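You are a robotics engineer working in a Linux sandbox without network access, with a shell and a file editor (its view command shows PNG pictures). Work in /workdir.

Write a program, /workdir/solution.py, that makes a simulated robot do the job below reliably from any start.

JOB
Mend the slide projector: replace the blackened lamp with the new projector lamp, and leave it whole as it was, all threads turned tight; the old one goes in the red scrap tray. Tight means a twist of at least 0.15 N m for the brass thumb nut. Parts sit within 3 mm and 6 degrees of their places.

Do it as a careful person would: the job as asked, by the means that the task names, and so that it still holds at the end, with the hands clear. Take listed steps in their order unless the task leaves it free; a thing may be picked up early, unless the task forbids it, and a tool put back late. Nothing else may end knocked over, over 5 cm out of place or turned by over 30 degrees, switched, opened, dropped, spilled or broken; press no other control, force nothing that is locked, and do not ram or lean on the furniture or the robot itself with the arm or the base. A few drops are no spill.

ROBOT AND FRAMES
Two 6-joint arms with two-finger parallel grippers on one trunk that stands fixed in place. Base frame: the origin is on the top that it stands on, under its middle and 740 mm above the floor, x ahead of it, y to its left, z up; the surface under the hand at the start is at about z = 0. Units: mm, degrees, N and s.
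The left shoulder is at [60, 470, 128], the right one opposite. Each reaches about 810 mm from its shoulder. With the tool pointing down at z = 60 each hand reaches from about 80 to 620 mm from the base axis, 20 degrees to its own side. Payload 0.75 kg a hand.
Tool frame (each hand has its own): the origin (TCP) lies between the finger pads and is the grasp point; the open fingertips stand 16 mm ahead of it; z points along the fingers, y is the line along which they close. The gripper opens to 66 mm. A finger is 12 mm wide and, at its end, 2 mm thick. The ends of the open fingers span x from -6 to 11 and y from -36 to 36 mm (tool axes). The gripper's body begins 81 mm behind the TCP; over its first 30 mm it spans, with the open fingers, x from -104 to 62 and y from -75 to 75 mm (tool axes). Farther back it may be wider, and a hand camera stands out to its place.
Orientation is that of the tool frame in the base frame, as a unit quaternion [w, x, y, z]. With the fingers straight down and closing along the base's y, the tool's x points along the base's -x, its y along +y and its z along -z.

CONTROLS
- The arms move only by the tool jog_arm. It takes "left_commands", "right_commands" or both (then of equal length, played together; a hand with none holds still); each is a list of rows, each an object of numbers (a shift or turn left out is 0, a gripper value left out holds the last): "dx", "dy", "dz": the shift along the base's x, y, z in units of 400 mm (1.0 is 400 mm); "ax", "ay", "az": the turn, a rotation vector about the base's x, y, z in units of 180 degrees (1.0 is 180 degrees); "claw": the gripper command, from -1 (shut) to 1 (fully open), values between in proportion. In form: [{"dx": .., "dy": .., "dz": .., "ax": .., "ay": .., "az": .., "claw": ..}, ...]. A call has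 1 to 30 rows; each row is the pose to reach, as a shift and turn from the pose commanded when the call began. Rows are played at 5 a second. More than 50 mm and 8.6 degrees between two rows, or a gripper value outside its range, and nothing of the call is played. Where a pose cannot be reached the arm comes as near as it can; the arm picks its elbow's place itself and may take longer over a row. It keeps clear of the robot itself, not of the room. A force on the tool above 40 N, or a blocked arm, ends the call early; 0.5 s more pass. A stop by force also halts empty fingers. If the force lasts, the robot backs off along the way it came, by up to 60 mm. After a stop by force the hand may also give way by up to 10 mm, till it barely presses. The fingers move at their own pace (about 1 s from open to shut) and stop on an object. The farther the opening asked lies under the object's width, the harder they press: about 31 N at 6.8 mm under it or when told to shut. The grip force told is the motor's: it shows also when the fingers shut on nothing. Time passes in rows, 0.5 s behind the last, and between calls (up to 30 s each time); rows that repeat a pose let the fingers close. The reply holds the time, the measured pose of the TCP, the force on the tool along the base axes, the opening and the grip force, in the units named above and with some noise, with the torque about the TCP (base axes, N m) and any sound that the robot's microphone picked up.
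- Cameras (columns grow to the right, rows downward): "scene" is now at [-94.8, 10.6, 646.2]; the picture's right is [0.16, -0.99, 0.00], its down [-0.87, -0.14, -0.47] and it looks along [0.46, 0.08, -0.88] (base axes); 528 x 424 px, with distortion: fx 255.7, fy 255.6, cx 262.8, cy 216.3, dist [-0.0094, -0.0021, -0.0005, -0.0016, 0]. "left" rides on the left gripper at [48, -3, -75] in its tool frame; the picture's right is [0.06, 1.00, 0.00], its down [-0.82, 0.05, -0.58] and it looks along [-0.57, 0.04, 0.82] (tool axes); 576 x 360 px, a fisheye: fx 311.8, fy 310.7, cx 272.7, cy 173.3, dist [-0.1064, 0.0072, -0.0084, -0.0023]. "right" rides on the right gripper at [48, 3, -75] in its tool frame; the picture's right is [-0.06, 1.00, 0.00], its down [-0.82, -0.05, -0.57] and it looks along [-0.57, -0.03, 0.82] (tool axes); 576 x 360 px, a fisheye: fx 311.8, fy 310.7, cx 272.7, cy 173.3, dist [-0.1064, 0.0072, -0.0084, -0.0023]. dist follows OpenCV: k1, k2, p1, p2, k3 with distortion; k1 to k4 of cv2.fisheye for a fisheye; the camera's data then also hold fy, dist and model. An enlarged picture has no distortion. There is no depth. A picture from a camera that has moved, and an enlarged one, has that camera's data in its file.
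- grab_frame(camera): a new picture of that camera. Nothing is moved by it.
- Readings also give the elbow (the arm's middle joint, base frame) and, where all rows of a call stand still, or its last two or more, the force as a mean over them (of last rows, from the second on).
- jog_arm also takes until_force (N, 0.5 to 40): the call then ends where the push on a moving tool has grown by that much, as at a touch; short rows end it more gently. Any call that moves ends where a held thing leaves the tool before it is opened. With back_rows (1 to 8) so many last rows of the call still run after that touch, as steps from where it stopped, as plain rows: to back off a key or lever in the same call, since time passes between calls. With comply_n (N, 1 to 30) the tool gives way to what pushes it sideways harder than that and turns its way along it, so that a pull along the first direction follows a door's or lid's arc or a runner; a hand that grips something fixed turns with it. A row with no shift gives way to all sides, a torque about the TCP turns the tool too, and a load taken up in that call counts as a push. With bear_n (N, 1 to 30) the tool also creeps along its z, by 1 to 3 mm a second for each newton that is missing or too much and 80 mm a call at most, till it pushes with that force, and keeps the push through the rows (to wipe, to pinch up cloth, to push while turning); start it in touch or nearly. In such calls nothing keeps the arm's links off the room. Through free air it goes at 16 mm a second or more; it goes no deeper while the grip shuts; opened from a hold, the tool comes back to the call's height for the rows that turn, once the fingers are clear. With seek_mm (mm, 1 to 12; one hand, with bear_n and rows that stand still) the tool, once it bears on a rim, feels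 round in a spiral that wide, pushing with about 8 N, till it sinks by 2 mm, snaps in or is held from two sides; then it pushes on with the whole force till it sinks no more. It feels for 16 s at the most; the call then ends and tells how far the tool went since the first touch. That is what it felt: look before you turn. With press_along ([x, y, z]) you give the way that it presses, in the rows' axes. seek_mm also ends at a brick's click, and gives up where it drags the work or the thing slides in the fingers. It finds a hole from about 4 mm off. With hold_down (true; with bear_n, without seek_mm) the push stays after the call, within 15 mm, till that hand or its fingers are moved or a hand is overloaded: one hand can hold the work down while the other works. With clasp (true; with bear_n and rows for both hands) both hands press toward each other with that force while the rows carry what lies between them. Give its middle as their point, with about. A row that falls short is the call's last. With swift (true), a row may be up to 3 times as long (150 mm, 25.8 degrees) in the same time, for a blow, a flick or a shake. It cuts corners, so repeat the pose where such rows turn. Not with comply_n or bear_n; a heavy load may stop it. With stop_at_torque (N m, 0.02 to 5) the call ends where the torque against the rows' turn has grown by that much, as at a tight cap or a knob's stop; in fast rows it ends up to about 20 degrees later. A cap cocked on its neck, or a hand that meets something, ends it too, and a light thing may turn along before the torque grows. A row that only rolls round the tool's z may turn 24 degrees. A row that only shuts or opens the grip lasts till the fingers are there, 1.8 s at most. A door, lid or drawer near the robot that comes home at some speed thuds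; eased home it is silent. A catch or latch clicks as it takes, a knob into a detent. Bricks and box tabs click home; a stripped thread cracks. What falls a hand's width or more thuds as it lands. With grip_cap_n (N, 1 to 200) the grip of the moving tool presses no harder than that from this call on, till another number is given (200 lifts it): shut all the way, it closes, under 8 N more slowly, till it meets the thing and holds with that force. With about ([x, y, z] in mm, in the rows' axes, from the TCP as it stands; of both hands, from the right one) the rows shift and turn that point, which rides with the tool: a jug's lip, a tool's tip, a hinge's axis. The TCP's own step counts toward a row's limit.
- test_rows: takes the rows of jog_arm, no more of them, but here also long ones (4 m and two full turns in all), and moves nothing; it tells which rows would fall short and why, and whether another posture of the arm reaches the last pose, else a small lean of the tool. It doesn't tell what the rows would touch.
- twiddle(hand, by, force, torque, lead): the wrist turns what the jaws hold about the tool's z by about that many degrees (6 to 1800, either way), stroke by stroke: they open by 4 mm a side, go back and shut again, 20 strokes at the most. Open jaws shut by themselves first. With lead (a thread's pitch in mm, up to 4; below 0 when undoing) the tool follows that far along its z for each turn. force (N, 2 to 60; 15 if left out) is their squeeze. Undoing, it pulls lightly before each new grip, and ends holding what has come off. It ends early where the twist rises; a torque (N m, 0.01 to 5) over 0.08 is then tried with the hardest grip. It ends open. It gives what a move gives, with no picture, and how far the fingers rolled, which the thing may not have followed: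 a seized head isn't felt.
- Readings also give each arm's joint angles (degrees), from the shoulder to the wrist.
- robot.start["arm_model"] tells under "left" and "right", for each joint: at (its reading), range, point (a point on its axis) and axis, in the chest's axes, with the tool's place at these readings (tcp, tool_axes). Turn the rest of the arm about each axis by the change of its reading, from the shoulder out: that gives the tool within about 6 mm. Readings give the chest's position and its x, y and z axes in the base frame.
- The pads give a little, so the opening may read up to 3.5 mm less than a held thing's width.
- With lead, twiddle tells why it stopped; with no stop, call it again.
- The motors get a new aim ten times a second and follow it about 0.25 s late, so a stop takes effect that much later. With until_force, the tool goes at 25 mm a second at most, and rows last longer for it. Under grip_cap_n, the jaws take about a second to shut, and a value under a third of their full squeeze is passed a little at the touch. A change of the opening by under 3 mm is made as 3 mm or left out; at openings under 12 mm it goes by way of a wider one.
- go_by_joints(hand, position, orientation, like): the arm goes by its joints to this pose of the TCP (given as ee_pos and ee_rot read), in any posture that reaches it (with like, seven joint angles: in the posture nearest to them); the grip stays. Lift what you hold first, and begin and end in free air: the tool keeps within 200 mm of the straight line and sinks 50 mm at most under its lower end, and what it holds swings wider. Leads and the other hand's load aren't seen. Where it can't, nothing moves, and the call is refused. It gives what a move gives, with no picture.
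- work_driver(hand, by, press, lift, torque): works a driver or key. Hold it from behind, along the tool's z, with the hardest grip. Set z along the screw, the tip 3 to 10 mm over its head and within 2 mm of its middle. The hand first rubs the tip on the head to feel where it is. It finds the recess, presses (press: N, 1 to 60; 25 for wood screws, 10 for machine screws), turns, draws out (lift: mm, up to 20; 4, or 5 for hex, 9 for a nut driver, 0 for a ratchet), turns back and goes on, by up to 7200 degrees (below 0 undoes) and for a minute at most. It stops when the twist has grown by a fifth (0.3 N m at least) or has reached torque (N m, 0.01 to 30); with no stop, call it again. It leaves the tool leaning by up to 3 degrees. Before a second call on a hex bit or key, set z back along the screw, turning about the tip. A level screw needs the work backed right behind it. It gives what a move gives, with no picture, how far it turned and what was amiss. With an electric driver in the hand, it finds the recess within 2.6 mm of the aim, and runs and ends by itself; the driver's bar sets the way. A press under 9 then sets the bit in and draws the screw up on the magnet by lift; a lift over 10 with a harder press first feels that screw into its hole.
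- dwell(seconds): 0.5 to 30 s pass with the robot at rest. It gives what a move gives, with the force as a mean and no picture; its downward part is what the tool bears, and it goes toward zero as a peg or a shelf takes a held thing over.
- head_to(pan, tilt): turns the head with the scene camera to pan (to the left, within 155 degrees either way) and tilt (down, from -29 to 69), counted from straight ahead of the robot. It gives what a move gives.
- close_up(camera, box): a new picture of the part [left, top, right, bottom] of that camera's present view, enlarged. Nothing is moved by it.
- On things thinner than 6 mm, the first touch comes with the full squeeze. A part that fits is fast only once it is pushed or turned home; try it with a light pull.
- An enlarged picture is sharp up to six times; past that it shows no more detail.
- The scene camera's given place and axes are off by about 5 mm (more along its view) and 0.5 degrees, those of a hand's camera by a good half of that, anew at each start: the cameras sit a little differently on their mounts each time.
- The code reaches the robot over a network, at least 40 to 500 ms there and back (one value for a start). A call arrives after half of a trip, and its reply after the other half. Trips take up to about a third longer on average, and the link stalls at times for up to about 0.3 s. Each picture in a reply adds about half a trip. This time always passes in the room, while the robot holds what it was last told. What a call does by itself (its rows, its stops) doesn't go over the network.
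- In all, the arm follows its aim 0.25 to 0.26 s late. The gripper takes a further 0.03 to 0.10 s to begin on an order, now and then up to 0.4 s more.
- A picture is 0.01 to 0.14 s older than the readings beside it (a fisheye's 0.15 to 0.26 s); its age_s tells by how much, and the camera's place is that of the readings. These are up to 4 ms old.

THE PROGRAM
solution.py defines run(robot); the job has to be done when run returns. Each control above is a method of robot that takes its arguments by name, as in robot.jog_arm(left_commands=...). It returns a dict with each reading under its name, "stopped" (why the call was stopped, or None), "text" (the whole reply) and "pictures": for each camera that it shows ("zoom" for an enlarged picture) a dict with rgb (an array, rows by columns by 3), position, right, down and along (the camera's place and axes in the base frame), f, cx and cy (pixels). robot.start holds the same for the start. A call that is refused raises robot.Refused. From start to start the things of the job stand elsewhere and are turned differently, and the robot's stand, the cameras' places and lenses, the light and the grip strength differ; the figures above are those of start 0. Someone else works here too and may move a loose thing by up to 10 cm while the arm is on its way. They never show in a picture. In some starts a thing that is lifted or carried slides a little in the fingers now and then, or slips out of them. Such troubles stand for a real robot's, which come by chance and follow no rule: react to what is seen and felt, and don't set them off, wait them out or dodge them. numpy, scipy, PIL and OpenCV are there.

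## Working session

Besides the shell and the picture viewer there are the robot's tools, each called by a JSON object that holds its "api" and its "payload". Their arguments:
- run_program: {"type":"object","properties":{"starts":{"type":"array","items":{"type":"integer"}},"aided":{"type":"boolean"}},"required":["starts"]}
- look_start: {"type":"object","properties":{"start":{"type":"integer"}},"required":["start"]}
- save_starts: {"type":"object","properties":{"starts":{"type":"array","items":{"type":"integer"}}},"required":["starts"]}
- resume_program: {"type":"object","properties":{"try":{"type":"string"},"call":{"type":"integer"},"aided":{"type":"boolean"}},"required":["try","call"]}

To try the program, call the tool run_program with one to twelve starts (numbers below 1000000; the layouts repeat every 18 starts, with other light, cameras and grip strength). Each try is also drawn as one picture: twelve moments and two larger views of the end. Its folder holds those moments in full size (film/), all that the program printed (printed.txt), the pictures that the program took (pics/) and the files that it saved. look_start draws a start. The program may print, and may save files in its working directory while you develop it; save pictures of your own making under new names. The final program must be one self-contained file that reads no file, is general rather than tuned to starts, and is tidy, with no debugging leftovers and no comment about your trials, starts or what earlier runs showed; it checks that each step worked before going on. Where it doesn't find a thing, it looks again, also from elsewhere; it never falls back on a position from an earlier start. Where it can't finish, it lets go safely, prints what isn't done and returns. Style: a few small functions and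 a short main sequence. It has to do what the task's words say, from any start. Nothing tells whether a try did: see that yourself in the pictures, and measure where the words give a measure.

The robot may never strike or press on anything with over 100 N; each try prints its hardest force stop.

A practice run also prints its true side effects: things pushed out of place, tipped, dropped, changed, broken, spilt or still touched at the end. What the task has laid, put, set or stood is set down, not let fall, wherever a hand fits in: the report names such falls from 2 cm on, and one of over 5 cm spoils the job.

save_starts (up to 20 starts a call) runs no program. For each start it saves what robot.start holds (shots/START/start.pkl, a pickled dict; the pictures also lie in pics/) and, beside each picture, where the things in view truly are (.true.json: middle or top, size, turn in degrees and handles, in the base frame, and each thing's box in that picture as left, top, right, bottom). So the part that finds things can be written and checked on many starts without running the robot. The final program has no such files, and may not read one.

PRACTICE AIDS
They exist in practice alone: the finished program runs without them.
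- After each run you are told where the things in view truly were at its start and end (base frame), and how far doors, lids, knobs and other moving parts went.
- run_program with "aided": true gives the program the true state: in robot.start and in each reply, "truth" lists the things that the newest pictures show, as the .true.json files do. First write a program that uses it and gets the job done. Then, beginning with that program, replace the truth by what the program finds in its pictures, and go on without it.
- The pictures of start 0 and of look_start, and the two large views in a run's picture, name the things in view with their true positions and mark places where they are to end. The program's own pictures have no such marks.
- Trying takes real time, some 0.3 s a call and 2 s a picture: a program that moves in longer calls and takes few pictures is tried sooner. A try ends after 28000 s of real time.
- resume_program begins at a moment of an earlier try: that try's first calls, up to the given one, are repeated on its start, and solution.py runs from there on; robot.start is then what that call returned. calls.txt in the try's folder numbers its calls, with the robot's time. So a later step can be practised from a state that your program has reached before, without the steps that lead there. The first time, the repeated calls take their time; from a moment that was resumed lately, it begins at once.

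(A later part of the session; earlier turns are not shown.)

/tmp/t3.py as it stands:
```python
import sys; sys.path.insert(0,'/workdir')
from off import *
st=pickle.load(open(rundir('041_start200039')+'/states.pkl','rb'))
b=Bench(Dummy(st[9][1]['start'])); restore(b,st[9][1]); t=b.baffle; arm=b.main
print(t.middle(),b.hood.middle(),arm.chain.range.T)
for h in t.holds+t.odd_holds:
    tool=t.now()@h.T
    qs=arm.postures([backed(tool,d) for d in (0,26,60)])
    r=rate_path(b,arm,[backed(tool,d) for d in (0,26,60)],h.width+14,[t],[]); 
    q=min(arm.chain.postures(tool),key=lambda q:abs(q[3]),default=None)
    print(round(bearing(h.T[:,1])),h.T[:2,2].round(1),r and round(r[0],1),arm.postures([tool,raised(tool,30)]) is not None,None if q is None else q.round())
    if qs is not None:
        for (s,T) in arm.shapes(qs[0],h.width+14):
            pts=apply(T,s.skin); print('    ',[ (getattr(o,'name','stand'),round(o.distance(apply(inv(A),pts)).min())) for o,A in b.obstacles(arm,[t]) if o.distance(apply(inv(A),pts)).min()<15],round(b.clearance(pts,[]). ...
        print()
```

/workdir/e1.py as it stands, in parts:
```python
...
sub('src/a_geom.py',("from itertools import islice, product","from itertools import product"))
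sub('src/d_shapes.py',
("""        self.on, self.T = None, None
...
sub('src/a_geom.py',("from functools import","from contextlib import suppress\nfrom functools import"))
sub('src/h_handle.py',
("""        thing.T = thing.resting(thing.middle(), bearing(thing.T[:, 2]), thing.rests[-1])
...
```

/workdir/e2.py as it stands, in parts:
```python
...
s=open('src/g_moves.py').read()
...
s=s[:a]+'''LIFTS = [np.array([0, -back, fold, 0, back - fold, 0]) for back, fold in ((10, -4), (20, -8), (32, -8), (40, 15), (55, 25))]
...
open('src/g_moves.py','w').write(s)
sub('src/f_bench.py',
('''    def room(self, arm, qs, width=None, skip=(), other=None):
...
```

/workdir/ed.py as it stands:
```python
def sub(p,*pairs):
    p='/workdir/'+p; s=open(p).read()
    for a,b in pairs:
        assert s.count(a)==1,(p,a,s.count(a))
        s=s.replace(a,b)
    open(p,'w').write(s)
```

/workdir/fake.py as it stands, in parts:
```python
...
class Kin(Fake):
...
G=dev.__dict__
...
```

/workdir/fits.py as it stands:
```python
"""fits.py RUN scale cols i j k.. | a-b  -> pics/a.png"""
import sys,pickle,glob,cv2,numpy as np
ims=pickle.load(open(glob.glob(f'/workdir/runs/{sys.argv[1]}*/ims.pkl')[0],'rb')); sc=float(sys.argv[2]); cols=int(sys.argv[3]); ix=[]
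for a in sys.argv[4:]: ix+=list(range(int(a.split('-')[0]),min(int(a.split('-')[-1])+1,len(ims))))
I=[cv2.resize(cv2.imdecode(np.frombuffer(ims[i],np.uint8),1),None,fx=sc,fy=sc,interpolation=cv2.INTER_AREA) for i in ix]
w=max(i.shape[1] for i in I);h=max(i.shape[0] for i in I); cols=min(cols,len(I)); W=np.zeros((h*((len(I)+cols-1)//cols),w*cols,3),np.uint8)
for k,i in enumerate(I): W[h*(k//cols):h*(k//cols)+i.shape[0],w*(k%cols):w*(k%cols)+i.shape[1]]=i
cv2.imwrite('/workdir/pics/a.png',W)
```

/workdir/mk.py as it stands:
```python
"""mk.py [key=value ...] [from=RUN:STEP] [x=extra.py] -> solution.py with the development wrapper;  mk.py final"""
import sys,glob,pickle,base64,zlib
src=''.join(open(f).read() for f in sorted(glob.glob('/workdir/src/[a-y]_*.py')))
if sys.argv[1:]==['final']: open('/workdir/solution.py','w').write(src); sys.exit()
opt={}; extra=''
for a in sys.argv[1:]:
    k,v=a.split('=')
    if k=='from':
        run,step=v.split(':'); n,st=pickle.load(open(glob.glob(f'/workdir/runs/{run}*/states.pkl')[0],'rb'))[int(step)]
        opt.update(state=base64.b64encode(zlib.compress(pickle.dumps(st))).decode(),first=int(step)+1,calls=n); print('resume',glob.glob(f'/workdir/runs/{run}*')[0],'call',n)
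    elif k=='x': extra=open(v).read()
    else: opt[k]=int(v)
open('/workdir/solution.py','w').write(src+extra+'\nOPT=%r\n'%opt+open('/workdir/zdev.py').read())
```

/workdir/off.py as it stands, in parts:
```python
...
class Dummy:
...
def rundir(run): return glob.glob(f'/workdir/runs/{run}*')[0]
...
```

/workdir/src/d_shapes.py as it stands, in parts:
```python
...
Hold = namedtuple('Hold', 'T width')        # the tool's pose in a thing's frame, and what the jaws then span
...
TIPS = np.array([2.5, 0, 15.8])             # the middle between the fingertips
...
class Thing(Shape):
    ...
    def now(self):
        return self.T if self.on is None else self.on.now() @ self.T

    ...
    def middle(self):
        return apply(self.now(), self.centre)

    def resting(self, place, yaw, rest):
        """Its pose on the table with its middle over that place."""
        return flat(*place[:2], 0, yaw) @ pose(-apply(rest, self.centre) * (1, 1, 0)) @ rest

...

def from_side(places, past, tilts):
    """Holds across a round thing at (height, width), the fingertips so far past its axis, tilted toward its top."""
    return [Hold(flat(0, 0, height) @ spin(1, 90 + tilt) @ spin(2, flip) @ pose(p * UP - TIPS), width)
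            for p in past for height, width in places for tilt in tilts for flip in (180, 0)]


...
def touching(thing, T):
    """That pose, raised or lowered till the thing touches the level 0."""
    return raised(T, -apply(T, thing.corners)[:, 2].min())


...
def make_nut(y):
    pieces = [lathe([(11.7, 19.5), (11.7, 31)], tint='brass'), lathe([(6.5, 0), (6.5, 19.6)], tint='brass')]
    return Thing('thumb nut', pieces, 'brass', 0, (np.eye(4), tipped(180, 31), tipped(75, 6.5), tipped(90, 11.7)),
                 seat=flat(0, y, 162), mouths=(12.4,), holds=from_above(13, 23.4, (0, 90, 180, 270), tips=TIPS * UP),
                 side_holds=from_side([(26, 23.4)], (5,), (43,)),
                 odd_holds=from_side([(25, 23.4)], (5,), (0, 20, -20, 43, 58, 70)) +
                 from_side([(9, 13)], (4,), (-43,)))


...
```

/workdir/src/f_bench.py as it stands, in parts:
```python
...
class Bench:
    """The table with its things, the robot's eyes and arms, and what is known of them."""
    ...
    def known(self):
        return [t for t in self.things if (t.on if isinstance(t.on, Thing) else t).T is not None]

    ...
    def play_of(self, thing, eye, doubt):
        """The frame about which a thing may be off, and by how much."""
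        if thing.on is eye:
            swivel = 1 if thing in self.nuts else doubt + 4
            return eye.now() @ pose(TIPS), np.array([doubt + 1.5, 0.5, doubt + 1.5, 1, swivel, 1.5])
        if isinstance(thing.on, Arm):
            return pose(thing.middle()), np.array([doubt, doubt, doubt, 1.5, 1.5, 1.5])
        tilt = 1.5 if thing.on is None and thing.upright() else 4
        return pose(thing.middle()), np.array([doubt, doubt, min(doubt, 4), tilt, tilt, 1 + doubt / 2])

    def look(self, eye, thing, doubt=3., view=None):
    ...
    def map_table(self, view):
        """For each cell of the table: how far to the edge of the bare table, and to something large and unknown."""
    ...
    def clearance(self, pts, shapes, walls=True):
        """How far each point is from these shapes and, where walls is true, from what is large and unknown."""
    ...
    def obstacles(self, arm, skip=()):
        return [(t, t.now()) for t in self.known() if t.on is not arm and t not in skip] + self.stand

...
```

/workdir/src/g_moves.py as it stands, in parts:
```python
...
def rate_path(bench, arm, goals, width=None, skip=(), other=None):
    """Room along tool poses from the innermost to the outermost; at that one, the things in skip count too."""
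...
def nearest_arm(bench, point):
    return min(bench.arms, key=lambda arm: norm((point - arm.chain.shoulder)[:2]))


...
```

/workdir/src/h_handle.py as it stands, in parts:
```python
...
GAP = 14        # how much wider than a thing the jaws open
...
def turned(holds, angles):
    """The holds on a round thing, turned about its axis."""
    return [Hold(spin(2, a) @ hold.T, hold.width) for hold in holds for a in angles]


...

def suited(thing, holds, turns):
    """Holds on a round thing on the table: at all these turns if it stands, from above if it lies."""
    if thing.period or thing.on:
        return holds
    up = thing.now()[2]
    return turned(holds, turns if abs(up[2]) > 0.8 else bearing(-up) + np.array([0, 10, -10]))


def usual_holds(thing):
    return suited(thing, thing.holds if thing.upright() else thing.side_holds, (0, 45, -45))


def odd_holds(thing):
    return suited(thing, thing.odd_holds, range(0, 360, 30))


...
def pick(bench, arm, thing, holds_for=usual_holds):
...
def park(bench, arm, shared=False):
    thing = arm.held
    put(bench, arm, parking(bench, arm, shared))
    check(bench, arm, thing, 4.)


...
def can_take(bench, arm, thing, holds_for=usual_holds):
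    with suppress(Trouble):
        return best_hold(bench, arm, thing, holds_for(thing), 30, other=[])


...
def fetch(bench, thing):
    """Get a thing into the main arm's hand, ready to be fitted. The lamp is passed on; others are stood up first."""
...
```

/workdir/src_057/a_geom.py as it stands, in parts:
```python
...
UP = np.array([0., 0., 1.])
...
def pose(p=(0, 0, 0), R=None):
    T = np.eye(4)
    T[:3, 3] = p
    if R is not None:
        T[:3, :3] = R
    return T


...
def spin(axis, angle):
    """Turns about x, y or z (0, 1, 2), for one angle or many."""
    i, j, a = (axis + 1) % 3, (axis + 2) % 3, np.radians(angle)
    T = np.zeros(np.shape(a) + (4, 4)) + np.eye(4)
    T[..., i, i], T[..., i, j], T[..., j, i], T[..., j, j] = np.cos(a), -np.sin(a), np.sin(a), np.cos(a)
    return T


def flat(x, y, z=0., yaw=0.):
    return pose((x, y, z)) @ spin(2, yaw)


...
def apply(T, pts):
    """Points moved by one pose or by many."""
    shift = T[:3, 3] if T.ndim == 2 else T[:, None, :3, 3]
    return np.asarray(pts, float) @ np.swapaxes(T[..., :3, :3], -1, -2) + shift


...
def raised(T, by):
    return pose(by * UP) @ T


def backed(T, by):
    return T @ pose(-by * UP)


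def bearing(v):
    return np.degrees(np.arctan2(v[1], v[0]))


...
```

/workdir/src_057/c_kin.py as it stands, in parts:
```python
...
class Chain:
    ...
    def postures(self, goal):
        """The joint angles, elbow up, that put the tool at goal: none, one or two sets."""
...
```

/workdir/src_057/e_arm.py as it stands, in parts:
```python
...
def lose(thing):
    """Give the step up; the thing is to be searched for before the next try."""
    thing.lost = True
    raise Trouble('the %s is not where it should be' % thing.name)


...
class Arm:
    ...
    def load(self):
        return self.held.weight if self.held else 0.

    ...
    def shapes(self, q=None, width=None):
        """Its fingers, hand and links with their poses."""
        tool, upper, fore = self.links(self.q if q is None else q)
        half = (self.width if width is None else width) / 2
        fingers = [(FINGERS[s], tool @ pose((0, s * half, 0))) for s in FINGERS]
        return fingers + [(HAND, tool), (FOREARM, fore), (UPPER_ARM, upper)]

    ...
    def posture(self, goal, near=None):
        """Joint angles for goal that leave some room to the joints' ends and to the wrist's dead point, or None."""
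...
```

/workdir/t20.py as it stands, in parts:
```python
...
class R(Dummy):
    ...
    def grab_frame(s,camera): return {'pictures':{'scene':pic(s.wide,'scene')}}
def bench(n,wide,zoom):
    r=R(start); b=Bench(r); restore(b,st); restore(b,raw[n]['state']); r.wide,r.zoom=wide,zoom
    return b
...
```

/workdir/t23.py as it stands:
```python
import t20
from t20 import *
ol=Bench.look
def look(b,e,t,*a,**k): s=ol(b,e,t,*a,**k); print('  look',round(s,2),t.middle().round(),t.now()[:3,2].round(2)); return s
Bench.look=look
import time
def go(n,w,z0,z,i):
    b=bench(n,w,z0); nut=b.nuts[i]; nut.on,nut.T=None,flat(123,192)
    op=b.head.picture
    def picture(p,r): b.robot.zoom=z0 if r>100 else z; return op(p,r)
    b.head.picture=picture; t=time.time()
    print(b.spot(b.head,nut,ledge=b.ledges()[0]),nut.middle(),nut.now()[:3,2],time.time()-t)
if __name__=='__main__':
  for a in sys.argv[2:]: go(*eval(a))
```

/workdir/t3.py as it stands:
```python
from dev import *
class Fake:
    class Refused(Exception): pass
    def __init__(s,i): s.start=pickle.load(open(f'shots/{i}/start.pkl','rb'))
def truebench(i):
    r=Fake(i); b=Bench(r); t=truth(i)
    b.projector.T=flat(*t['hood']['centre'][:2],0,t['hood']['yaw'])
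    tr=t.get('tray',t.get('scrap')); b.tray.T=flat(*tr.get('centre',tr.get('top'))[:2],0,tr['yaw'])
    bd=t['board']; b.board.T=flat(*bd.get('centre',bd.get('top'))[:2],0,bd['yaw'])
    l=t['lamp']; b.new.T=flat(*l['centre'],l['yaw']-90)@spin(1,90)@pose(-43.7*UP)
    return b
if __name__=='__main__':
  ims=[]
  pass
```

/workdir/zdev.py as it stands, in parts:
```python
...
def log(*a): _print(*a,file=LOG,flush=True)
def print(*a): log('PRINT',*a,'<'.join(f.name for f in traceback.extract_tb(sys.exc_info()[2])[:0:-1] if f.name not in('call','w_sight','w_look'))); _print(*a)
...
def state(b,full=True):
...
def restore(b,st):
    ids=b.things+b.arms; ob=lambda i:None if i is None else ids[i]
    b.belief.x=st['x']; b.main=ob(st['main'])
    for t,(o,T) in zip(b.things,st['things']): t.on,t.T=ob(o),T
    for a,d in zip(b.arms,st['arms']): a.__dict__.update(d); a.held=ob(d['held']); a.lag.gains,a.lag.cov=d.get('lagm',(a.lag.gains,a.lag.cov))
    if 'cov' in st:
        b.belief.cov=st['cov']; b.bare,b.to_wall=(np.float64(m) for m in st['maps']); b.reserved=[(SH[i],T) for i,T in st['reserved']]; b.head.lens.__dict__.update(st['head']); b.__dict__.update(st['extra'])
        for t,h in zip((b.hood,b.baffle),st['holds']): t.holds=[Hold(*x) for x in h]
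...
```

```bash
cd /workdir && cat > t24.py <<'E'
"""takeability of a thing that fell beside the projector"""
from fake import *
G['choose']=oc
import builtins; P=builtins.print
what=sys.argv[1]; hood_on=int(sys.argv[2]); N=int(sys.argv[3]); res={}; t0=time.time()
for i in range(0,18,2):
    r=Kin(i); tb=truebench(i); b=r.b=Bench(r)
    for t,u in zip(b.things,tb.things): t.T=u.T
    b.main=nearest_arm(b,b.hood.middle()); b.map_table(b.head.lens)
    t=eval('b.'+what); R=np.random.default_rng(i); n=0
    if not hood_on:
        for u in (*b.nuts,b.hood,b.baffle,b.chimney): u.on,u.T=None,None
    while n<N:
        k=R.integers(len(t.rests)); p=apply(b.projector.T,(R.uniform(-130,100),R.uniform(-130,130),0))
        T=t.resting(p,R.uniform(0,360),t.rests[k])
        c=b.clearance(apply(T,t.skin),b.stand+[(o,o.now()) for o in b.known() if o is not t]).min()
        if not 0<c<45: continue
        n+=1; t.on,t.T=None,T
        ok=any(can_take(b,a,t,h) for h in (usual_holds,odd_holds) for a in b.arms)
        res.setdefault(k,[]).append((c,ok))
for k,v in sorted(res.items()):
    v=np.array(v); P(what,'rest',k,'n',len(v),'ok',v[:,1].mean().round(2),[v[(v[:,0]>=a)&(v[:,0]<a+15),1].mean().round(2) for a in (0,15,30)])
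P(round(time.time()-t0),'s')
E
(python3 t24.py 'nuts[0]' 1 24 > o1.txt 2>&1 &) ; python3 t24.py 'new' 0 10; python3 t24.py 'chimney' 0 15; cat o1.txt
```

```text
new rest 0 n 90 ok 0.99 [np.float64(0.97), np.float64(1.0), np.float64(1.0)]
58 s
chimney rest 0 n 49 ok 1.0 [np.float64(1.0), np.float64(1.0), np.float64(1.0)]
chimney rest 1 n 55 ok 0.98 [np.float64(0.96), np.float64(1.0), np.float64(1.0)]
chimney rest 2 n 31 ok 0.97 [np.float64(0.95), np.float64(1.0), np.float64(1.0)]
42 s
```

```bash
cd /workdir && sleep 30; cat o1.txt
```

```text
(no output)
```

```bash
cd /workdir && sleep 45; cat o1.txt; ps aux | grep t24 | head -3
```

```text
nuts[0] rest 0 n 51 ok 0.94 [np.float64(0.79), np.float64(1.0), np.float64(1.0)]
nuts[0] rest 1 n 57 ok 0.82 [np.float64(0.81), np.float64(0.67), np.float64(0.92)]
nuts[0] rest 2 n 50 ok 0.62 [np.float64(0.53), np.float64(0.44), np.float64(0.93)]
nuts[0] rest 3 n 58 ok 0.79 [np.float64(0.85), np.float64(0.58), np.float64(0.92)]
180 s
agent    17345  0.0  0.0   4320  2664 ?        S    08:04   0:00 grep t24
```

```bash
cd /workdir && python3 - <<'E'
from ed import sub
sub('src/d_shapes.py',('''def from_side(places, past, tilts):
    """Holds across a round thing at (height, width), the fingertips so far past its axis, tilted toward its top."""
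    return [Hold(flat(0, 0, height) @ spin(1, 90 + tilt) @ spin(2, flip) @ pose(p * UP - TIPS), width)
            for p in past for height, width in places for tilt in tilts for flip in (180, 0)]
''','''def from_side(places, past, tilts, flips=(180, 0)):
    """Holds on a round thing at (height, width), the fingertips so far past its axis, tilted toward its top.

    They are across it, or with flips of a quarter turn on its two ends."""
    return [Hold(flat(0, 0, height) @ spin(1, 90 + tilt) @ spin(2, flip) @ pose(p * UP - TIPS), width)
            for p in past for height, width in places for tilt in tilts for flip in flips]
'''),
('''                 from_side([(9, 13)], (4,), (-43,)))''','''                 from_side([(9, 13)], (4,), (-43, -60)) + from_side([(15.5, 31)], (4,), (0,), (90, -90)))'''))
sub('src/h_handle.py',('''def suited(thing, holds, turns):
    """Holds on a round thing on the table: at all these turns if it stands, from above if it lies."""''','''def suited(thing, holds, turns, slants):
    """Holds on a round thing on the table: at all these turns if it stands, from above at these slants if it lies."""'''),
("bearing(-up) + np.array([0, 10, -10]))","bearing(-up) + np.array(slants))"),
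("thing.side_holds, (0, 45, -45))","thing.side_holds, (0, 45, -45), (0, 10, -10))"),
("thing.odd_holds, range(0, 360, 30))","thing.odd_holds, range(0, 360, 30), (0, 12, -12, 25, -25, 45, -45))"))
E
time python3 t24.py 'nuts[0]' 1 24
```

```text
nuts[0] rest 0 n 51 ok 0.94 [np.float64(0.79), np.float64(1.0), np.float64(1.0)]
nuts[0] rest 1 n 57 ok 0.91 [np.float64(0.88), np.float64(0.87), np.float64(0.96)]
nuts[0] rest 2 n 50 ok 0.76 [np.float64(0.68), np.float64(0.69), np.float64(0.93)]
nuts[0] rest 3 n 58 ok 0.91 [np.float64(0.85), np.float64(0.89), np.float64(0.96)]
266 s
real	4m26.563s
user	4m26.108s
sys	0m0.084s
```

```bash
cd /workdir && grep CHECKPOINT runs/063_start500021/log.txt; tail -3 runs/063_start500021/calls.txt; sed -n 120,140p zdev.py; cat > /tmp/xd.py <<'E'

def truth_of(bench, key):
    r = bench.robot.grab_frame(camera='scene')
    return [(x['centre'], x['yaw'], x['tilt']) for x in r['truth'] if key in x['name']]
def again(bench, nut, state):
    if not state:
        state.append(1); log('TRUTH', truth_of(bench, 'nut'), nut.middle().round(), nut.now()[:3, 2].round(2)); lose(nut)
    log('TRUTH', truth_of(bench, 'nut'), nut.middle().round(), nut.now()[:3, 2].round(2))
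    fetch(bench, nut); park(bench, bench.main); log('TESTOK')
def endwise(bench, nut):
    arm = bench.main
    fetch(bench, nut); park(bench, arm)
    pick(bench, arm, nut, lambda t: turned(from_side([(25, 23.4)], (5,), (60,)), range(0, 360, 30)))
    log('LYING')
    lie = nut.rests[-1] @ spin(2, 0)
    global laid
    old = laid; laid = lambda b, t: touching(t, spin(1, 60))
    try: park(bench, arm)
    finally: laid = old
    log('TRUTH', truth_of(bench, 'nut'), nut.middle().round(), nut.now()[:3, 2].round(2))
    pick(bench, arm, nut, lambda t: suited(t, t.odd_holds[-2:], (0,), (40, -40)))
    fetch(bench, nut); park(bench, arm); log('TESTOK')
_so = steps_of
def steps_of(b): s = _so(b); return s[:12] + [('t', again, (b.nuts[0], [])), ('t', endwise, (b.nuts[1],))]
E
python3 mk.py raw=1 tries=3 from=063_start500021:11 x=/tmp/xd.py
```

```text
CHECKPOINT 11 calls 683 False
CHECKPOINT 12 calls 684 True
682 908.5 s go_by_joints
683 908.6 s close_up
684 911.5 s go_by_joints
    def make(r):
        b=D['b']=_Bench(r)
        if st: restore(b,st)
        return b
    Bench=make; steps_of=lambda b:_steps(b)[first:OPT.get('last',99)+1]
    try: _run(Proxy(robot,st['start'] if st else robot.start))
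    finally: flush(); log('END t',D['t'],'cpu',round(time.process_time()))
resume /workdir/runs/063_start500021 call 683
```

{"api": "resume_program", "payload": {"try": "063_start500021", "call": 683, "aided": true}}

```text
start 500021: the program ran to its end; ended at 969 s after 38 calls; force stops 0; side effects: none; picture: runs/064_start500021/film.png
truly, at the start (base frame, mm): slide projector middle [160.0, 110.0, 87.0], turned -81.0 degrees; lamp hood middle [150.0, 176.0, 107.0], turned -81.0 degrees; new projector lamp middle [177.0, -152.0, 16.0], turned -74.0 degrees; brass thumb nut middle [112.0, 170.0, 178.0], turned -81.0 degrees; brass thumb nut middle [187.0, 181.0, 178.0], turned -81.0 degrees; scrap top [226.0, 348.0, 4.0], turned -114.0 degrees; red scrap tray middle [226.0, 348.0, 15.0], turned -114.0 degrees; spare lamp parts board middle [233.0, -308.0, 11.0], turned -79.0 degrees; projector leaflet middle [550.0, 386.0, 133.0], turned -98.0 degrees
truly, at the end (base frame, mm): slide projector middle [160.0, 110.0, 87.0], turned -81.0 degrees; copper heat baffle middle [151.0, 177.0, 147.0], turned -81.0 degrees; lamp hood middle [151.0, 175.0, 107.0], turned -82.0 degrees; brass thumb nut middle [69.0, 184.0, 12.0], turned -92.0 degrees; brass thumb nut middle [336.0, 142.0, 16.0], turned 9.0 degrees; blackened lamp middle [212.0, 344.0, 20.0], turned 141.0 degrees; scrap top [226.0, 348.0, 4.0], turned -114.0 degrees; red scrap tray middle [226.0, 348.0, 15.0], turned -114.0 degrees; projector leaflet middle [550.0, 386.0, 133.0], turned -98.0 degrees; spare lamp parts board middle [233.0, -308.0, 11.0], turned -79.0 degrees
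Trouble: the thumb nut is not where it should be
Trouble: there is no room to take the thumb nut
Trouble: there is no room to take the thumb nut
Not done: t, t
```

```bash
cd /workdir && cp final_057.py solution.py; cut -c1-190 runs/064_start500021/log.txt | head -70; python3 fits.py 064_start500021 0.6 4 0 2 4 5 6 7 8 9
```

```text
===== STEP 12 again ['thumb nut', ''] t 0 cpu 1
TRUTH [([69.0, 184.0, 12.0], -92.0, 90), ([336.0, 142.0, 16.0], 9.0, 0)] [ 75. 189.  26.] [-1.    0.06  0.02]
PRINT Trouble: the thumb nut is not where it should be lose<again
910.0 l jaws<withdraw<back_off B[ 66.8 257.9 145.9] ln[-0.1  0. ] j6 1 lag[-0.1 -2.5  4.  -0.2] F[-1.2, -0.5, 0.1] Mz0.05 w59.8/0.0  
911.1 l go<feel<withdraw B[ 67.8 259.2 151.5] ln[-0.1  0.1] j6 1 lag[ 0.9 -5.   8.2 -0.1] F[-1.2, -0.5, -3.2] Mz0.07 w59.8/0.1  
912.1 l go<feel<withdraw B[ 67.7 259.3 157.6] ln[-0.1  0.1] j6 1 lag[-0.8 -5.   8.1 -0. ] F[0.6, -0.2, -2.7] Mz-0.05 w59.8/0.1  
913.2 l go<feel<withdraw B[ 67.2 259.  163.4] ln[-0.1  0. ] j6 1 lag[-0.4 -4.6  8.4 -0. ] F[0.6, 0.9, -3.5] Mz-0.07 w59.8/0.0  
914.2 l go<feel<withdraw B[ 67.1 259.3 169.8] ln[0.  0.1] j6 1 lag[-0.1 -4.7  8.   0. ] F[-0.2, -0.2, -4.0] Mz0.03 w59.8/0.1  
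915.1 l go<feel<withdraw B[ 68.  258.4 176.2] ln[-0.1  0. ] j6 1 lag[ 0.8 -3.7  6.9 -0. ] F[-1.4, 0.4, -3.7] Mz0.06 w59.8/0.0  
916.0 l go<feel<withdraw B[ 68.6 258.9 181.2] ln[-0.1 -0.1] j6 0 lag[-1.7 -4.   7.5  0. ] F[0.2, 0.5, -3.5] Mz-0.08 w59.8/0.0  
916.8 l jaws<withdraw<back_off B[ 68.5 258.8 181.5] ln[-0.1 -0.1] j6 0 lag[-1.6 -3.9  7.2  0. ] F[0.7, 0.2, -2.8] Mz-0.02 w59.8/0.1  
919.5 l swing<swing<rest B[286.2 466.1 345.4] ln[ 6.5 -1.1] j6 0 lag F[-4.0, -0.5, -5.0] Mz0.02 w59.8/0.0  
  FIT0 h sight<find_again<recover 0.72 n727 0.1s cam [-1.6  0.1  1.5  0.1  0.2 -0.1] | thumb nut 0.28 [-0.4  1.5  0.3  2.6 -2.3  0. ] | hood 0.89 [-0.6  0.1  0.2 -0.1 -0.  -0.3]
  FIT1 h sight<find_again<recover 0.75 n691 0.1s cam [-2.   0.2  1.3  0.1  0.2 -0.2] | thumb nut 0.45 [ 1.3 -0.   0.6 -1.   3.1  0. ] | hood 0.91 [-0.6  0.1  0.1 -0.1  0.  -0.3]
  FIT2 h look<spot<find 0.80 n88 0.1s  | thumb nut 0.95 [-2.5 -1.1  0.8  0.6  0.   9.4]
   -> thumb nut [ 74.5 182.7  12.5] axis [-1.    0.05  0.  ] yaw 95 err [-5.5  1.3 -0.5] tilt [90, 0]
  FIT3 h look<spot<find 0.51 n79 1.1s  | thumb nut 0.63 [-3.5 -1.4 -1.   0.2 -0.8 -0.1]
   -> thumb nut [ 68.9 180.4  15.5] axis [0. 0. 1.] yaw 0 err [ 0.1  3.6 -3.5] tilt [90, 0]
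  FIT4 h look<spot<find 0.52 n110 1.1s  | thumb nut 0.63 [-8.5 -3.8 -0.8  2.3 -1.1 -0.1]
   -> thumb nut [ 72.3 186.5  15.5] axis [ 0.  0. -1.] yaw 180 err [-3.3 -2.5 -3.5] tilt [90, 0]
  FIT5 h look<spot<find 0.44 n82 1.0s  | thumb nut 0.60 [-0.9 -0.  -0.7 -0.5  1.7 -0.3]
   -> thumb nut [ 79.  187.2  10.5] axis [-0.88 -0.39  0.26] yaw -156 err [-10.   -3.2   1.5] tilt [90, 0]
TRUTH [([69.0, 184.0, 12.0], -92.0, 90), ([336.0, 142.0, 16.0], 9.0, 0)] [ 74. 183.  13.] [-1.    0.05  0.  ]
929.0 l swing<swing<peer B[ 67.  251.3 132.3] ln[0.  0.1] j6 1 lag F[1.0, -0.7, 2.7] Mz-0.08 w59.8/0.0  
  FIT6 l look<check<look_over 0.75 n216 0.3s  | thumb nut 0.70 [ 0.4  2.3  6.4  0.6  1.8 -1.3]
   -> thumb nut [ 74.9 185.   18.9] axis [-1.    0.07  0.03] yaw 148 err [-5.9 -1.  -6.9] tilt [90, 0]
935.1 l jaws<approach<grip B[ 67.1 251.4 131.1] ln[0.1 0. ] j6 1 lag[-1.1 -0.8  1.5 -0.2] F[0.9, 0.2, 2.8] Mz-0.06 w37.7/0.1  
936.2 l swing<swing<reach B[ 66.4 287.4 186.7] ln[ 0.2 -0.1] j6 1 lag F[0.8, 1.3, -3.4] Mz-0.04 w37.7/0.0  
937.9 l swing<swing<reach B[ 41.7 215.6  79.7] ln[ 16.3 -23.7] j6 -40 lag F[-0.4, -1.3, 2.1] Mz0.13 w37.7/0.1  
  FIT7 l look<measure<approach 0.81 n178 0.2s  | thumb nut 0.79 [-0.6 -0.5  2.4  0.1 -3.5  1.1]
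   -> thumb nut [ 74.3 184.6  21.3] axis [-1.    0.05 -0.03] yaw 38 err [-5.3 -0.6 -9.3] tilt [90, 0]
PRINT Trouble: there is no room to take the thumb nut choose<best_hold<approach<grip<pick<pick_up<fetch<again
941.7 l jaws<withdraw<back_off B[ 41.6 215.7  78.2] ln[ 16.1 -23.9] j6 -40 lag[-0.4 -1.2  1.7 -0.2] F[-0.6, -1.9, 0.0] Mz0.02 w47.6/0.0  
942.9 l go<feel<withdraw B[ 41.4 216.4  85.4] ln[ 16.1 -23.7] j6 -42 lag[-3.9 -5.8  7.8 -0.4] F[1.1, 0.1, -4.0] Mz0.01 w47.6/0.0  
943.8 l go<feel<withdraw B[ 39.  219.6  90.8] ln[ 15.8 -24.1] j6 -42 lag[-3.1 -6.3  7.6 -0.1] F[1.0, 0.1, -3.5] Mz-0.04 w47.6/0.0  
944.7 l go<feel<withdraw B[ 37.5 222.1  96. ] ln[ 16.  -23.9] j6 -42 lag[-3.3 -6.1  7.6 -0.6] F[0.6, -0.3, -3.9] Mz0.0 w47.6/0.1  
945.7 l go<feel<withdraw B[ 35.6 224.4 101.2] ln[ 16.  -23.7] j6 -43 lag[-3.1 -5.8  7.6 -0.6] F[1.8, 0.0, -3.6] Mz-0.02 w47.6/0.2  
946.5 l go<feel<withdraw B[ 35.  227.3 106.9] ln[ 16.  -23.8] j6 -44 lag[-4.1 -6.   7.1 -0.6] F[0.5, -0.9, -4.3] Mz0.02 w47.6/0.0  
947.4 l go<feel<withdraw B[ 33.  229.7 110.7] ln[ 16.1 -24. ] j6 -43 lag[-3.5 -6.2  7.6  0. ] F[1.5, 0.0, -3.2] Mz-0.09 w47.6/0.0  
948.2 l jaws<withdraw<back_off B[ 33.  229.6 110.9] ln[ 16.1 -24. ] j6 -43 lag[-3.5 -6.1  7.4  0. ] F[1.9, -0.4, -2.2] Mz-0.04 w47.6/0.1  
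TRUTH [([69.0, 184.0, 12.0], -92.0, 90), ([336.0, 142.0, 16.0], 9.0, 0)] [ 74. 185.  21.] [-1.    0.05 -0.03]
952.2 l swing<swing<peer B[ 67.8 253.5 141.4] ln[ 0.2 -0.2] j6 1 lag F[0.2, 3.7, -2.6] Mz-0.1 w47.6/0.0  
  FIT8 l look<check<look_over 0.84 n212 0.1s  | thumb nut 0.83 [-0.8  3.1  2.1  5.4  3.5 -0.2]
   -> thumb nut [ 73.5 187.7  23.3] axis [-1.    0.05  0.04] yaw 106 err [ -4.5  -3.7 -11.3] tilt [90, 0]
957.8 l jaws<approach<grip B[ 68.  253.2 141.6] ln[0.1 0. ] j6 1 lag[ 0.  -4.6  5.1  0.2] F[1.5, 2.5, -1.3] Mz-0.06 w37.7/0.1  
958.9 l swing<swing<reach B[ 67.7 291.9 196.4] ln[ 0.1 -0. ] j6 1 lag F[0.1, 0.7, -2.9] Mz0.0 w37.7/0.1  
960.6 l swing<swing<reach B[ 41.2 217.8  83.4] ln[ 16.6 -23.7] j6 -39 lag F[-0.3, -0.7, 2.9] Mz0.14 w37.7/0.1  
  FIT9 l look<measure<approach 0.83 n176 0.3s  | thumb nut 0.82 [ 1.9 -2.6 -1.5  0.9 -3.9  0.5]
   -> thumb nut [ 75.4 185.1  21.9] axis [-1.    0.04 -0.03] yaw 75 err [-6.4 -1.1 -9.9] tilt [90, 0]
PRINT Trouble: there is no room to take the thumb nut choose<best_hold<approach<grip<pick<pick_up<fetch<again
CHECKPOINT 12 calls 719 False
===== STEP 13 draw_back [] t 960.6 cpu 23
965.4 l swing<swing<rest B[ 93.7 257.8 196.5] ln[ 25.7 -24.3] j6 -40 lag F[-1.2, 0.1, -3.6] Mz-0.07 w37.7/0.0  
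968.5 l swing<swing<rest B[286.3 467.8 345.4] ln[ 6.4 -1.2] j6 -1 lag F[-2.9, -1.0, -5.5] Mz-0.01 w37.7/0.1  
CHECKPOINT 13 calls 721 True
PRINT Not done: t, t 
END t 968.5 cpu 23
```

View /workdir/pics/a.png

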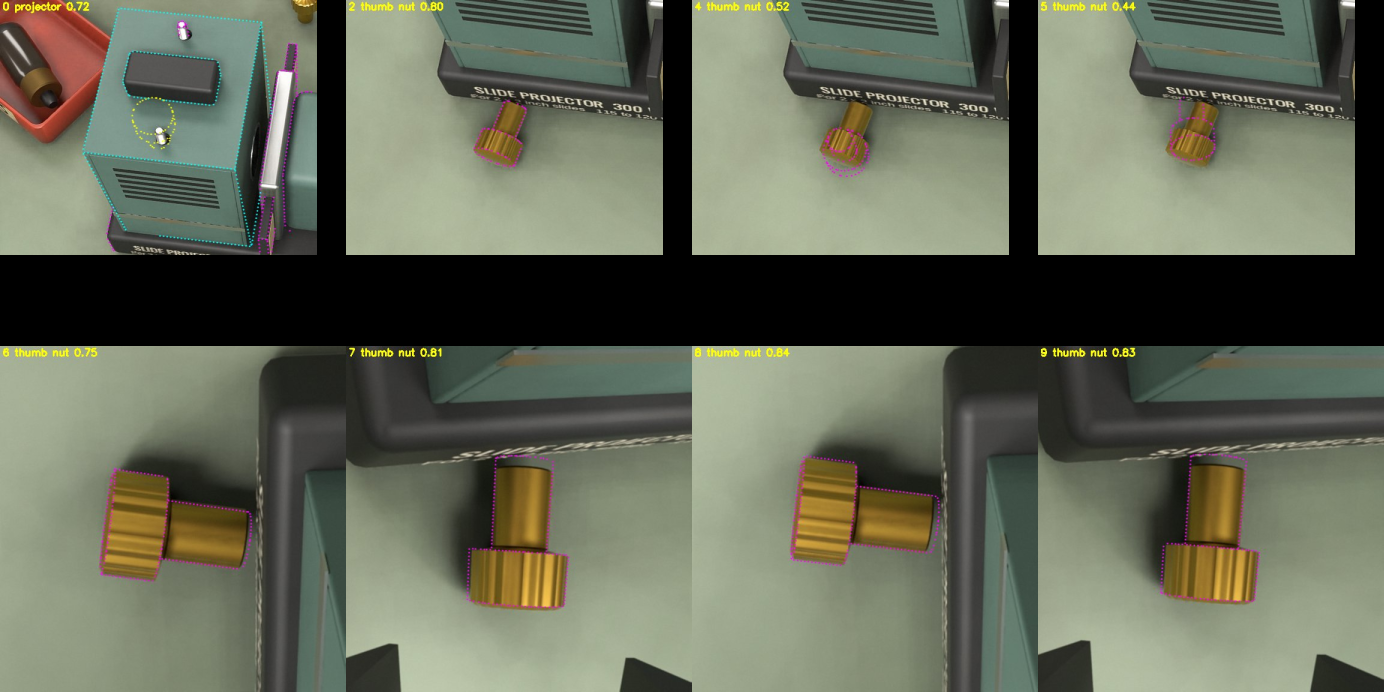

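```bash
cd /workdir && cat > t25.py <<'E'
from off import *
run='064'; d=rundir(run)
raw=pickle.load(open(d+'/raw.pkl','rb'))
st=pickle.load(open(d+'/states.pkl','rb'))[12][1]
start=pickle.load(open(rundir('052_start500021')+'/start.pkl','rb'))
b=Bench(Dummy(start)); restore(b,st); restore(b,raw[6]['state']); nut=b.nuts[0]; arm=b.arms[0]
nut.T=raised(nut.T,11.7-nut.middle()[2]); print(nut.middle(),nut.now()[:3,2],arm.chain.range.T)
out=[]
for k,h in enumerate(usual_holds(nut)+odd_holds(nut)):
    tool=nut.now()@h.T
    if arm.postures([tool,raised(tool,30)]) is None: continue
    r=rate_path(b,arm,[backed(tool,d) for d in (0,26,60)],h.width+GAP,[nut])
    if r:
        q=r[1][0]; sh=b.obstacles(arm,[nut])
        parts=[round(float(min(b.clearance(apply(T,s.skin),sh).min(),apply(T,s.skin)[:,2].min())),1) for s,T in arm.shapes(q,h.width+GAP)]
        out.append((round(r[0],1),k,tool[:3,2].round(2).tolist(),h.width,parts,q.round().tolist()))
for o in sorted(out)[::-1][:8]: print(o)
for tilt in (0,20,43,58,70):
  for h in suited(nut,from_side([(25,23.4)],(5,),(tilt,)),0,(0,12,-12,25,-25)):
    tool=nut.now()@h.T; qs=arm.chain.postures(tool); print(tilt,tool[:3,2].round(2),arm.posture(tool) is not None,[q.round().tolist() for q in qs][:2])
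E
python3 t25.py; cat src/c_kin.py
```

```text
[ 74.45 182.71  11.7 ] [-1.    0.05  0.  ] [[-175. -104.    2. -175. -105. -175.]
 [ 175.   70.  178.  175.  126.  175.]]
(-4.3, 30, [0.32, -0.41, -0.85], 23.4, [-2.3, 14.3, 3.5, 40.4, 91.4], [108.0, -5.0, 150.0, -60.0, 32.0, -20.0])
(-5.9, 28, [0.33, -0.21, -0.92], 23.4, [1.7, 9.9, 2.7, 43.6, 91.8], [105.0, -2.0, 141.0, -37.0, 41.0, -48.0])
(-7.0, 31, [0.36, 0.38, -0.85], 23.4, [14.3, -2.3, 14.3, 39.2, 62.0], [101.0, 18.0, 115.0, -18.0, 77.0, -78.0])
(-7.0, 29, [0.35, 0.18, -0.92], 23.4, [9.9, 1.7, 10.1, 51.2, 76.0], [102.0, 11.0, 124.0, -21.0, 64.0, -71.0])
(-7.0, 27, [0.34, -0.02, -0.94], 23.4, [5.9, 5.9, 6.3, 44.9, 86.4], [104.0, 4.0, 132.0, -27.0, 53.0, -62.0])
(-9.6, 23, [0.32, -0.41, -0.85], 23.4, [13.4, -3.1, -2.6, 40.9, 91.5], [107.0, -6.0, 150.0, -59.0, 31.0, 158.0])
(-12.0, 66, [0.86, 0.19, -0.48], 23.4, [-4.1, 12.4, 0.0, 0.0, 42.3], [118.0, 29.0, 117.0, -43.0, 87.0, 125.0])
(-12.0, 65, [0.84, -0.26, -0.48], 23.4, [12.4, -4.1, 0.0, 0.0, 53.8], [126.0, 20.0, 136.0, 118.0, -70.0, 4.0])
0 [-0.  0. -1.] True [[88.0, 1.0, 131.0, 0.0, 47.0, 86.0]]
0 [-0.01 -0.21 -0.98] True [[88.0, -5.0, 141.0, 2.0, 32.0, 84.0]]
0 [ 0.01  0.21 -0.98] True [[89.0, 9.0, 122.0, -1.0, 61.0, 87.0]]
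0 [-0.02 -0.42 -0.91] True [[87.0, -10.0, 150.0, 10.0, 15.0, 75.0], [87.0, -10.0, 150.0, -170.0, -15.0, -105.0]]
0 [ 0.02  0.42 -0.91] True [[89.0, 17.0, 113.0, -1.0, 75.0, 87.0]]
0 [-0.  0. -1.] True [[89.0, 1.0, 131.0, 0.0, 47.0, -93.0]]
0 [-0.01 -0.21 -0.98] True [[89.0, -5.0, 141.0, 2.0, 32.0, -95.0]]
0 [ 0.01  0.21 -0.98] True [[90.0, 9.0, 122.0, -1.0, 61.0, -92.0]]
0 [-0.02 -0.42 -0.91] True [[88.0, -10.0, 150.0, 8.0, 15.0, -102.0], [88.0, -10.0, 150.0, -172.0, -15.0, 78.0]]
0 [ 0.02  0.42 -0.91] True [[90.0, 17.0, 113.0, -1.0, 75.0, -92.0]]
20 [ 0.34 -0.02 -0.94] True [[103.0, 4.0, 131.0, -25.0, 51.0, 117.0], [103.0, 4.0, 131.0, 155.0, -51.0, -63.0]]
20 [ 0.33 -0.21 -0.92] True [[104.0, -2.0, 140.0, -36.0, 40.0, 131.0], [104.0, -2.0, 140.0, 144.0, -40.0, -49.0]]
20 [ 0.35  0.18 -0.92] True [[102.0, 11.0, 123.0, -20.0, 63.0, 109.0], [102.0, 11.0, 123.0, 160.0, -63.0, -71.0]]
20 [ 0.32 -0.41 -0.85] True [[107.0, -6.0, 149.0, -58.0, 30.0, 158.0], [107.0, -6.0, 149.0, 122.0, -30.0, -22.0]]
20 [ 0.36  0.38 -0.85] True [[101.0, 19.0, 114.0, -17.0, 76.0, 102.0], [101.0, 19.0, 114.0, 163.0, -76.0, -78.0]]
20 [ 0.34 -0.02 -0.94] True [[104.0, 4.0, 131.0, -25.0, 51.0, -62.0], [104.0, 4.0, 131.0, 155.0, -51.0, 118.0]]
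20 [ 0.33 -0.21 -0.92] True [[105.0, -1.0, 140.0, -36.0, 40.0, -48.0], [105.0, -1.0, 140.0, 144.0, -40.0, 132.0]]
20 [ 0.35  0.18 -0.92] True [[102.0, 11.0, 123.0, -20.0, 63.0, -71.0], [102.0, 11.0, 123.0, 160.0, -63.0, 109.0]]
20 [ 0.32 -0.41 -0.85] True [[108.0, -5.0, 149.0, -58.0, 31.0, -20.0], [108.0, -5.0, 149.0, 122.0, -31.0, 160.0]]
20 [ 0.36  0.38 -0.85] True [[101.0, 19.0, 114.0, -17.0, 76.0, -78.0], [101.0, 19.0, 114.0, 163.0, -76.0, 102.0]]
43 [ 0.68 -0.03 -0.73] True [[116.0, 14.0, 129.0, -43.0, 65.0, 142.0], [116.0, 14.0, 129.0, 137.0, -65.0, -38.0]]
43 [ 0.67 -0.18 -0.72] True [[119.0, 11.0, 135.0, -52.0, 60.0, 158.0], [119.0, 11.0, 135.0, 128.0, -60.0, -22.0]]
43 [ 0.69  0.12 -0.72] True [[114.0, 18.0, 122.0, -37.0, 72.0, 129.0], [114.0, 18.0, 122.0, 143.0, -72.0, -51.0]]
43 [ 0.67 -0.34 -0.66] True [[122.0, 9.0, 142.0, 117.0, -57.0, -1.0]]
43 [ 0.69  0.28 -0.66] True [[112.0, 24.0, 115.0, -33.0, 81.0, 117.0], [112.0, 24.0, 115.0, 147.0, -81.0, -63.0]]
43 [ 0.68 -0.03 -0.73] True [[117.0, 14.0, 128.0, -43.0, 65.0, -37.0], [117.0, 14.0, 128.0, 137.0, -65.0, 143.0]]
43 [ 0.67 -0.18 -0.72] True [[119.0, 11.0, 135.0, -52.0, 60.0, -21.0], [119.0, 11.0, 135.0, 128.0, -60.0, 159.0]]
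43 [ 0.69  0.12 -0.72] True [[114.0, 19.0, 122.0, -37.0, 72.0, -51.0], [114.0, 19.0, 122.0, 143.0, -72.0, 129.0]]
43 [ 0.67 -0.34 -0.66] True [[122.0, 10.0, 141.0, -63.0, 57.0, -1.0]]
43 [ 0.69  0.28 -0.66] True [[113.0, 24.0, 115.0, -33.0, 81.0, -63.0], [113.0, 24.0, 115.0, 147.0, -81.0, 117.0]]
58 [ 0.85 -0.04 -0.53] True [[122.0, 23.0, 126.0, -50.0, 76.0, 152.0], [122.0, 23.0, 126.0, 130.0, -76.0, -28.0]]
58 [ 0.84 -0.15 -0.52] True [[124.0, 21.0, 130.0, -55.0, 73.0, 167.0], [124.0, 21.0, 130.0, 125.0, -73.0, -13.0]]
58 [ 0.85  0.07 -0.52] True [[120.0, 25.0, 121.0, -45.0, 80.0, 138.0], [120.0, 25.0, 121.0, 135.0, -80.0, -42.0]]
58 [ 0.84 -0.26 -0.48] True [[126.0, 21.0, 135.0, 119.0, -71.0, 4.0]]
58 [ 0.86  0.19 -0.48] True [[118.0, 29.0, 116.0, -42.0, 86.0, 125.0], [118.0, 29.0, 116.0, 138.0, -86.0, -55.0]]
58 [ 0.85 -0.04 -0.53] True [[122.0, 24.0, 125.0, -49.0, 76.0, -27.0], [122.0, 24.0, 125.0, 131.0, -76.0, 153.0]]
58 [ 0.84 -0.15 -0.52] True [[124.0, 22.0, 130.0, -55.0, 73.0, -13.0], [124.0, 22.0, 130.0, 125.0, -73.0, 167.0]]
58 [ 0.85  0.07 -0.52] True [[120.0, 26.0, 121.0, -45.0, 80.0, -41.0], [120.0, 26.0, 121.0, 135.0, -80.0, 139.0]]
58 [ 0.84 -0.26 -0.48] True [[127.0, 22.0, 134.0, -61.0, 71.0, 5.0]]
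58 [ 0.86  0.19 -0.48] True [[119.0, 30.0, 116.0, -42.0, 86.0, -54.0], [119.0, 30.0, 116.0, 138.0, -86.0, 126.0]]
70 [ 0.94 -0.04 -0.34] True [[125.0, 31.0, 123.0, -53.0, 85.0, 158.0], [125.0, 31.0, 123.0, 127.0, -85.0, -22.0]]
70 [ 0.94 -0.11 -0.34] False [[126.0, 30.0, 126.0, -56.0, 83.0, 172.0], [126.0, 30.0, 126.0, 124.0, -83.0, -8.0]]
70 [ 0.94  0.03 -0.34] True [[123.0, 32.0, 120.0, -51.0, 87.0, 145.0], [123.0, 32.0, 120.0, 129.0, -87.0, -35.0]]
70 [ 0.93 -0.19 -0.31] False [[128.0, 30.0, 129.0, -59.0, 82.0, -173.0], [128.0, 30.0, 129.0, 121.0, -82.0, 7.0]]
70 [ 0.94  0.1  -0.31] True [[122.0, 34.0, 116.0, -48.0, 91.0, 131.0], [122.0, 34.0, 116.0, 132.0, -91.0, -49.0]]
70 [ 0.94 -0.04 -0.34] True [[125.0, 32.0, 123.0, -53.0, 85.0, -22.0], [125.0, 32.0, 123.0, 127.0, -85.0, 158.0]]
70 [ 0.94 -0.11 -0.34] True [[126.0, 31.0, 125.0, -56.0, 83.0, -8.0], [126.0, 31.0, 125.0, 124.0, -83.0, 172.0]]
70 [ 0.94  0.03 -0.34] True [[124.0, 33.0, 120.0, -50.0, 87.0, -35.0], [124.0, 33.0, 120.0, 130.0, -87.0, 145.0]]
70 [ 0.93 -0.19 -0.31] True [[128.0, 31.0, 128.0, -59.0, 82.0, 7.0], [128.0, 31.0, 128.0, 121.0, -82.0, -173.0]]
70 [ 0.94  0.1  -0.31] True [[122.0, 35.0, 117.0, -48.0, 90.0, -48.0], [122.0, 35.0, 117.0, 132.0, -90.0, 132.0]]


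# ---------------------------------------------------------------- the arms' geometry

def wrist_keeps_bent(a, b):
    """Whether the wrist stays off its dead point between two sets of joint angles."""
    return min(a[4], b[4]) > 10 or max(a[4], b[4]) < -10


class Chain:
    """An arm's six joints: waist, shoulder, elbow, and a wrist whose three axes meet in a point."""

    def __init__(self, start, side):
        m = start['arm_model'][side]
        self.real = [0, 1, 3, 4, 5, 6]
        at, self.range, point = (np.array(m[k])[self.real] for k in ('at', 'range', 'point'))
        self.sense = np.where([1, 0, 0, 1, 0, 1], -np.sign(m['axis'][0][2]), 1)     # the right arm counts mirrored
        upper = point[2] - point[1]
        self.shoulder = point[1] + (0, 0, round(start['chest position'][2]))
        self.upper, self.fore, self.hand = norm(upper), norm(point[4] - point[2]), norm(m['tcp'] - point[4])
        self.lean = np.degrees(np.arctan2(norm(upper[:2]), upper[2])) * np.sign(upper[0]) - at[1]

    def links(self, q):
        """The tool's pose and the frames of upper arm and forearm; q may hold many sets of angles."""
        waist = spin(2, -q[..., 0])
        upper, fore = waist @ spin(1, q[..., 1] + self.lean), waist @ spin(1, q[..., 1] + q[..., 2])
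        upper[..., :3, 3] = self.shoulder
        fore[..., :3, 3] = self.shoulder + self.upper * upper[..., :3, 2]
        wrist = spin(2, -q[..., 3]) @ spin(1, q[..., 4]) @ spin(2, -q[..., 5])
        return fore @ pose(self.fore * UP) @ wrist @ pose(self.hand * UP), upper, fore

    def tool(self, q):
        return self.links(q)[0]

    def rises(self, q):
        """How far the tool rises for a degree of each joint: the lever of its weight."""
        z = self.tool(q[..., None, :] + 0.1 * np.eye(7)[:, 1:])[..., 2, 3]
        return (z[..., 1:] - z[..., :1]) / 0.1

    def postures(self, goal):
        """The joint angles, elbow up, that put the tool at goal: none, one or two sets."""
        out = goal[:3, 3] - self.hand * goal[:3, 2] - self.shoulder
        far = norm(out)
        if not 150 < far < self.upper + self.fore:
            return []
        waist, slope = np.degrees([np.arctan2(out[1], out[0]), np.arccos(out[2] / far)])
        up, down = (np.degrees(np.arccos((a * a + far * far - b * b) / (2 * a * far)))
                    for a, b in ((self.upper, self.fore), (self.fore, self.upper)))
        M = (spin(2, waist) @ spin(1, slope + down)).T @ goal
        a, c = np.degrees([np.arctan2(M[1, 2], M[0, 2]), np.arctan2(M[2, 1], -M[2, 0])])
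        b = np.degrees(np.arccos(np.clip(M[2, 2], -1, 1)))
        sets = [np.r_[-waist, slope - up - self.lean, up + down + self.lean, wrap(np.array(w))]
                for w in ((-a, b, -c), (180 - a, -b, 180 - c))]
        return [q for q in sets if np.all((q >= self.range[:, 0]) & (q <= self.range[:, 1]))]

    def solve(self, goal, near):
        return min(self.postures(goal), key=lambda q: norm(q - near), default=None)

    def near(self, goal, q):
        """The joint angles for a pose close to that of q."""
        at = self.tool(q)
        J = np.array([gap(at, T) for T in self.tool(q + 0.1 * np.eye(6))]).T / 0.1
        for _ in range(2):
            q = q + np.linalg.solve(J.T @ J + 0.003 * np.eye(6), J.T @ gap(self.tool(q), goal))
        return q
```

```bash
cd /workdir && python3 - <<'E'
from ed import sub
sub('src/f_bench.py',('''        return pose(thing.middle()), np.array([doubt, doubt, min(doubt, 4), tilt, tilt, 1 + doubt / 2])
''','''        height = min(doubt, 1.5 if thing in self.nuts and thing.on is None else 4)
        return pose(thing.middle()), np.array([doubt, doubt, height, tilt, tilt, 1 + doubt / 2])
'''))
E
python3 t23.py 063 "(5,612,609,613,0)" | tail -1; python3 t23.py 061 "(3,614,611,610,0)" "(35,854,849,855,1)" | grep -v look; python3 t23.py 062 "(58,786,779,787,1)" | tail -1
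sed -i "s/return s\[:12\] + .*/return s[:11] + [('t', endwise, (b.nuts[1],)), ('t', endwise, (b.nuts[0],))]/" /tmp/xd.py; tail -2 /tmp/xd.py; python3 mk.py raw=1 tries=3 from=052_start500021:10 x=/tmp/xd.py
```

```text
True [122.61 194.35 178.37] [ 0.68 -0.18  0.71] 6.950193166732788
True [120.35 193.34 173.96] [-0.98 -0.18  0.01] 6.553484678268433
True [179.6  205.83 177.01] [-0.51 -0.36  0.78] 7.3153157234191895
True [180.82 198.33 177.96] [-0.  0.  1.] 6.233256816864014
_so = steps_of
def steps_of(b): s = _so(b); return s[:11] + [('t', endwise, (b.nuts[1],)), ('t', endwise, (b.nuts[0],))]
resume /workdir/runs/052_start500021 call 519
```

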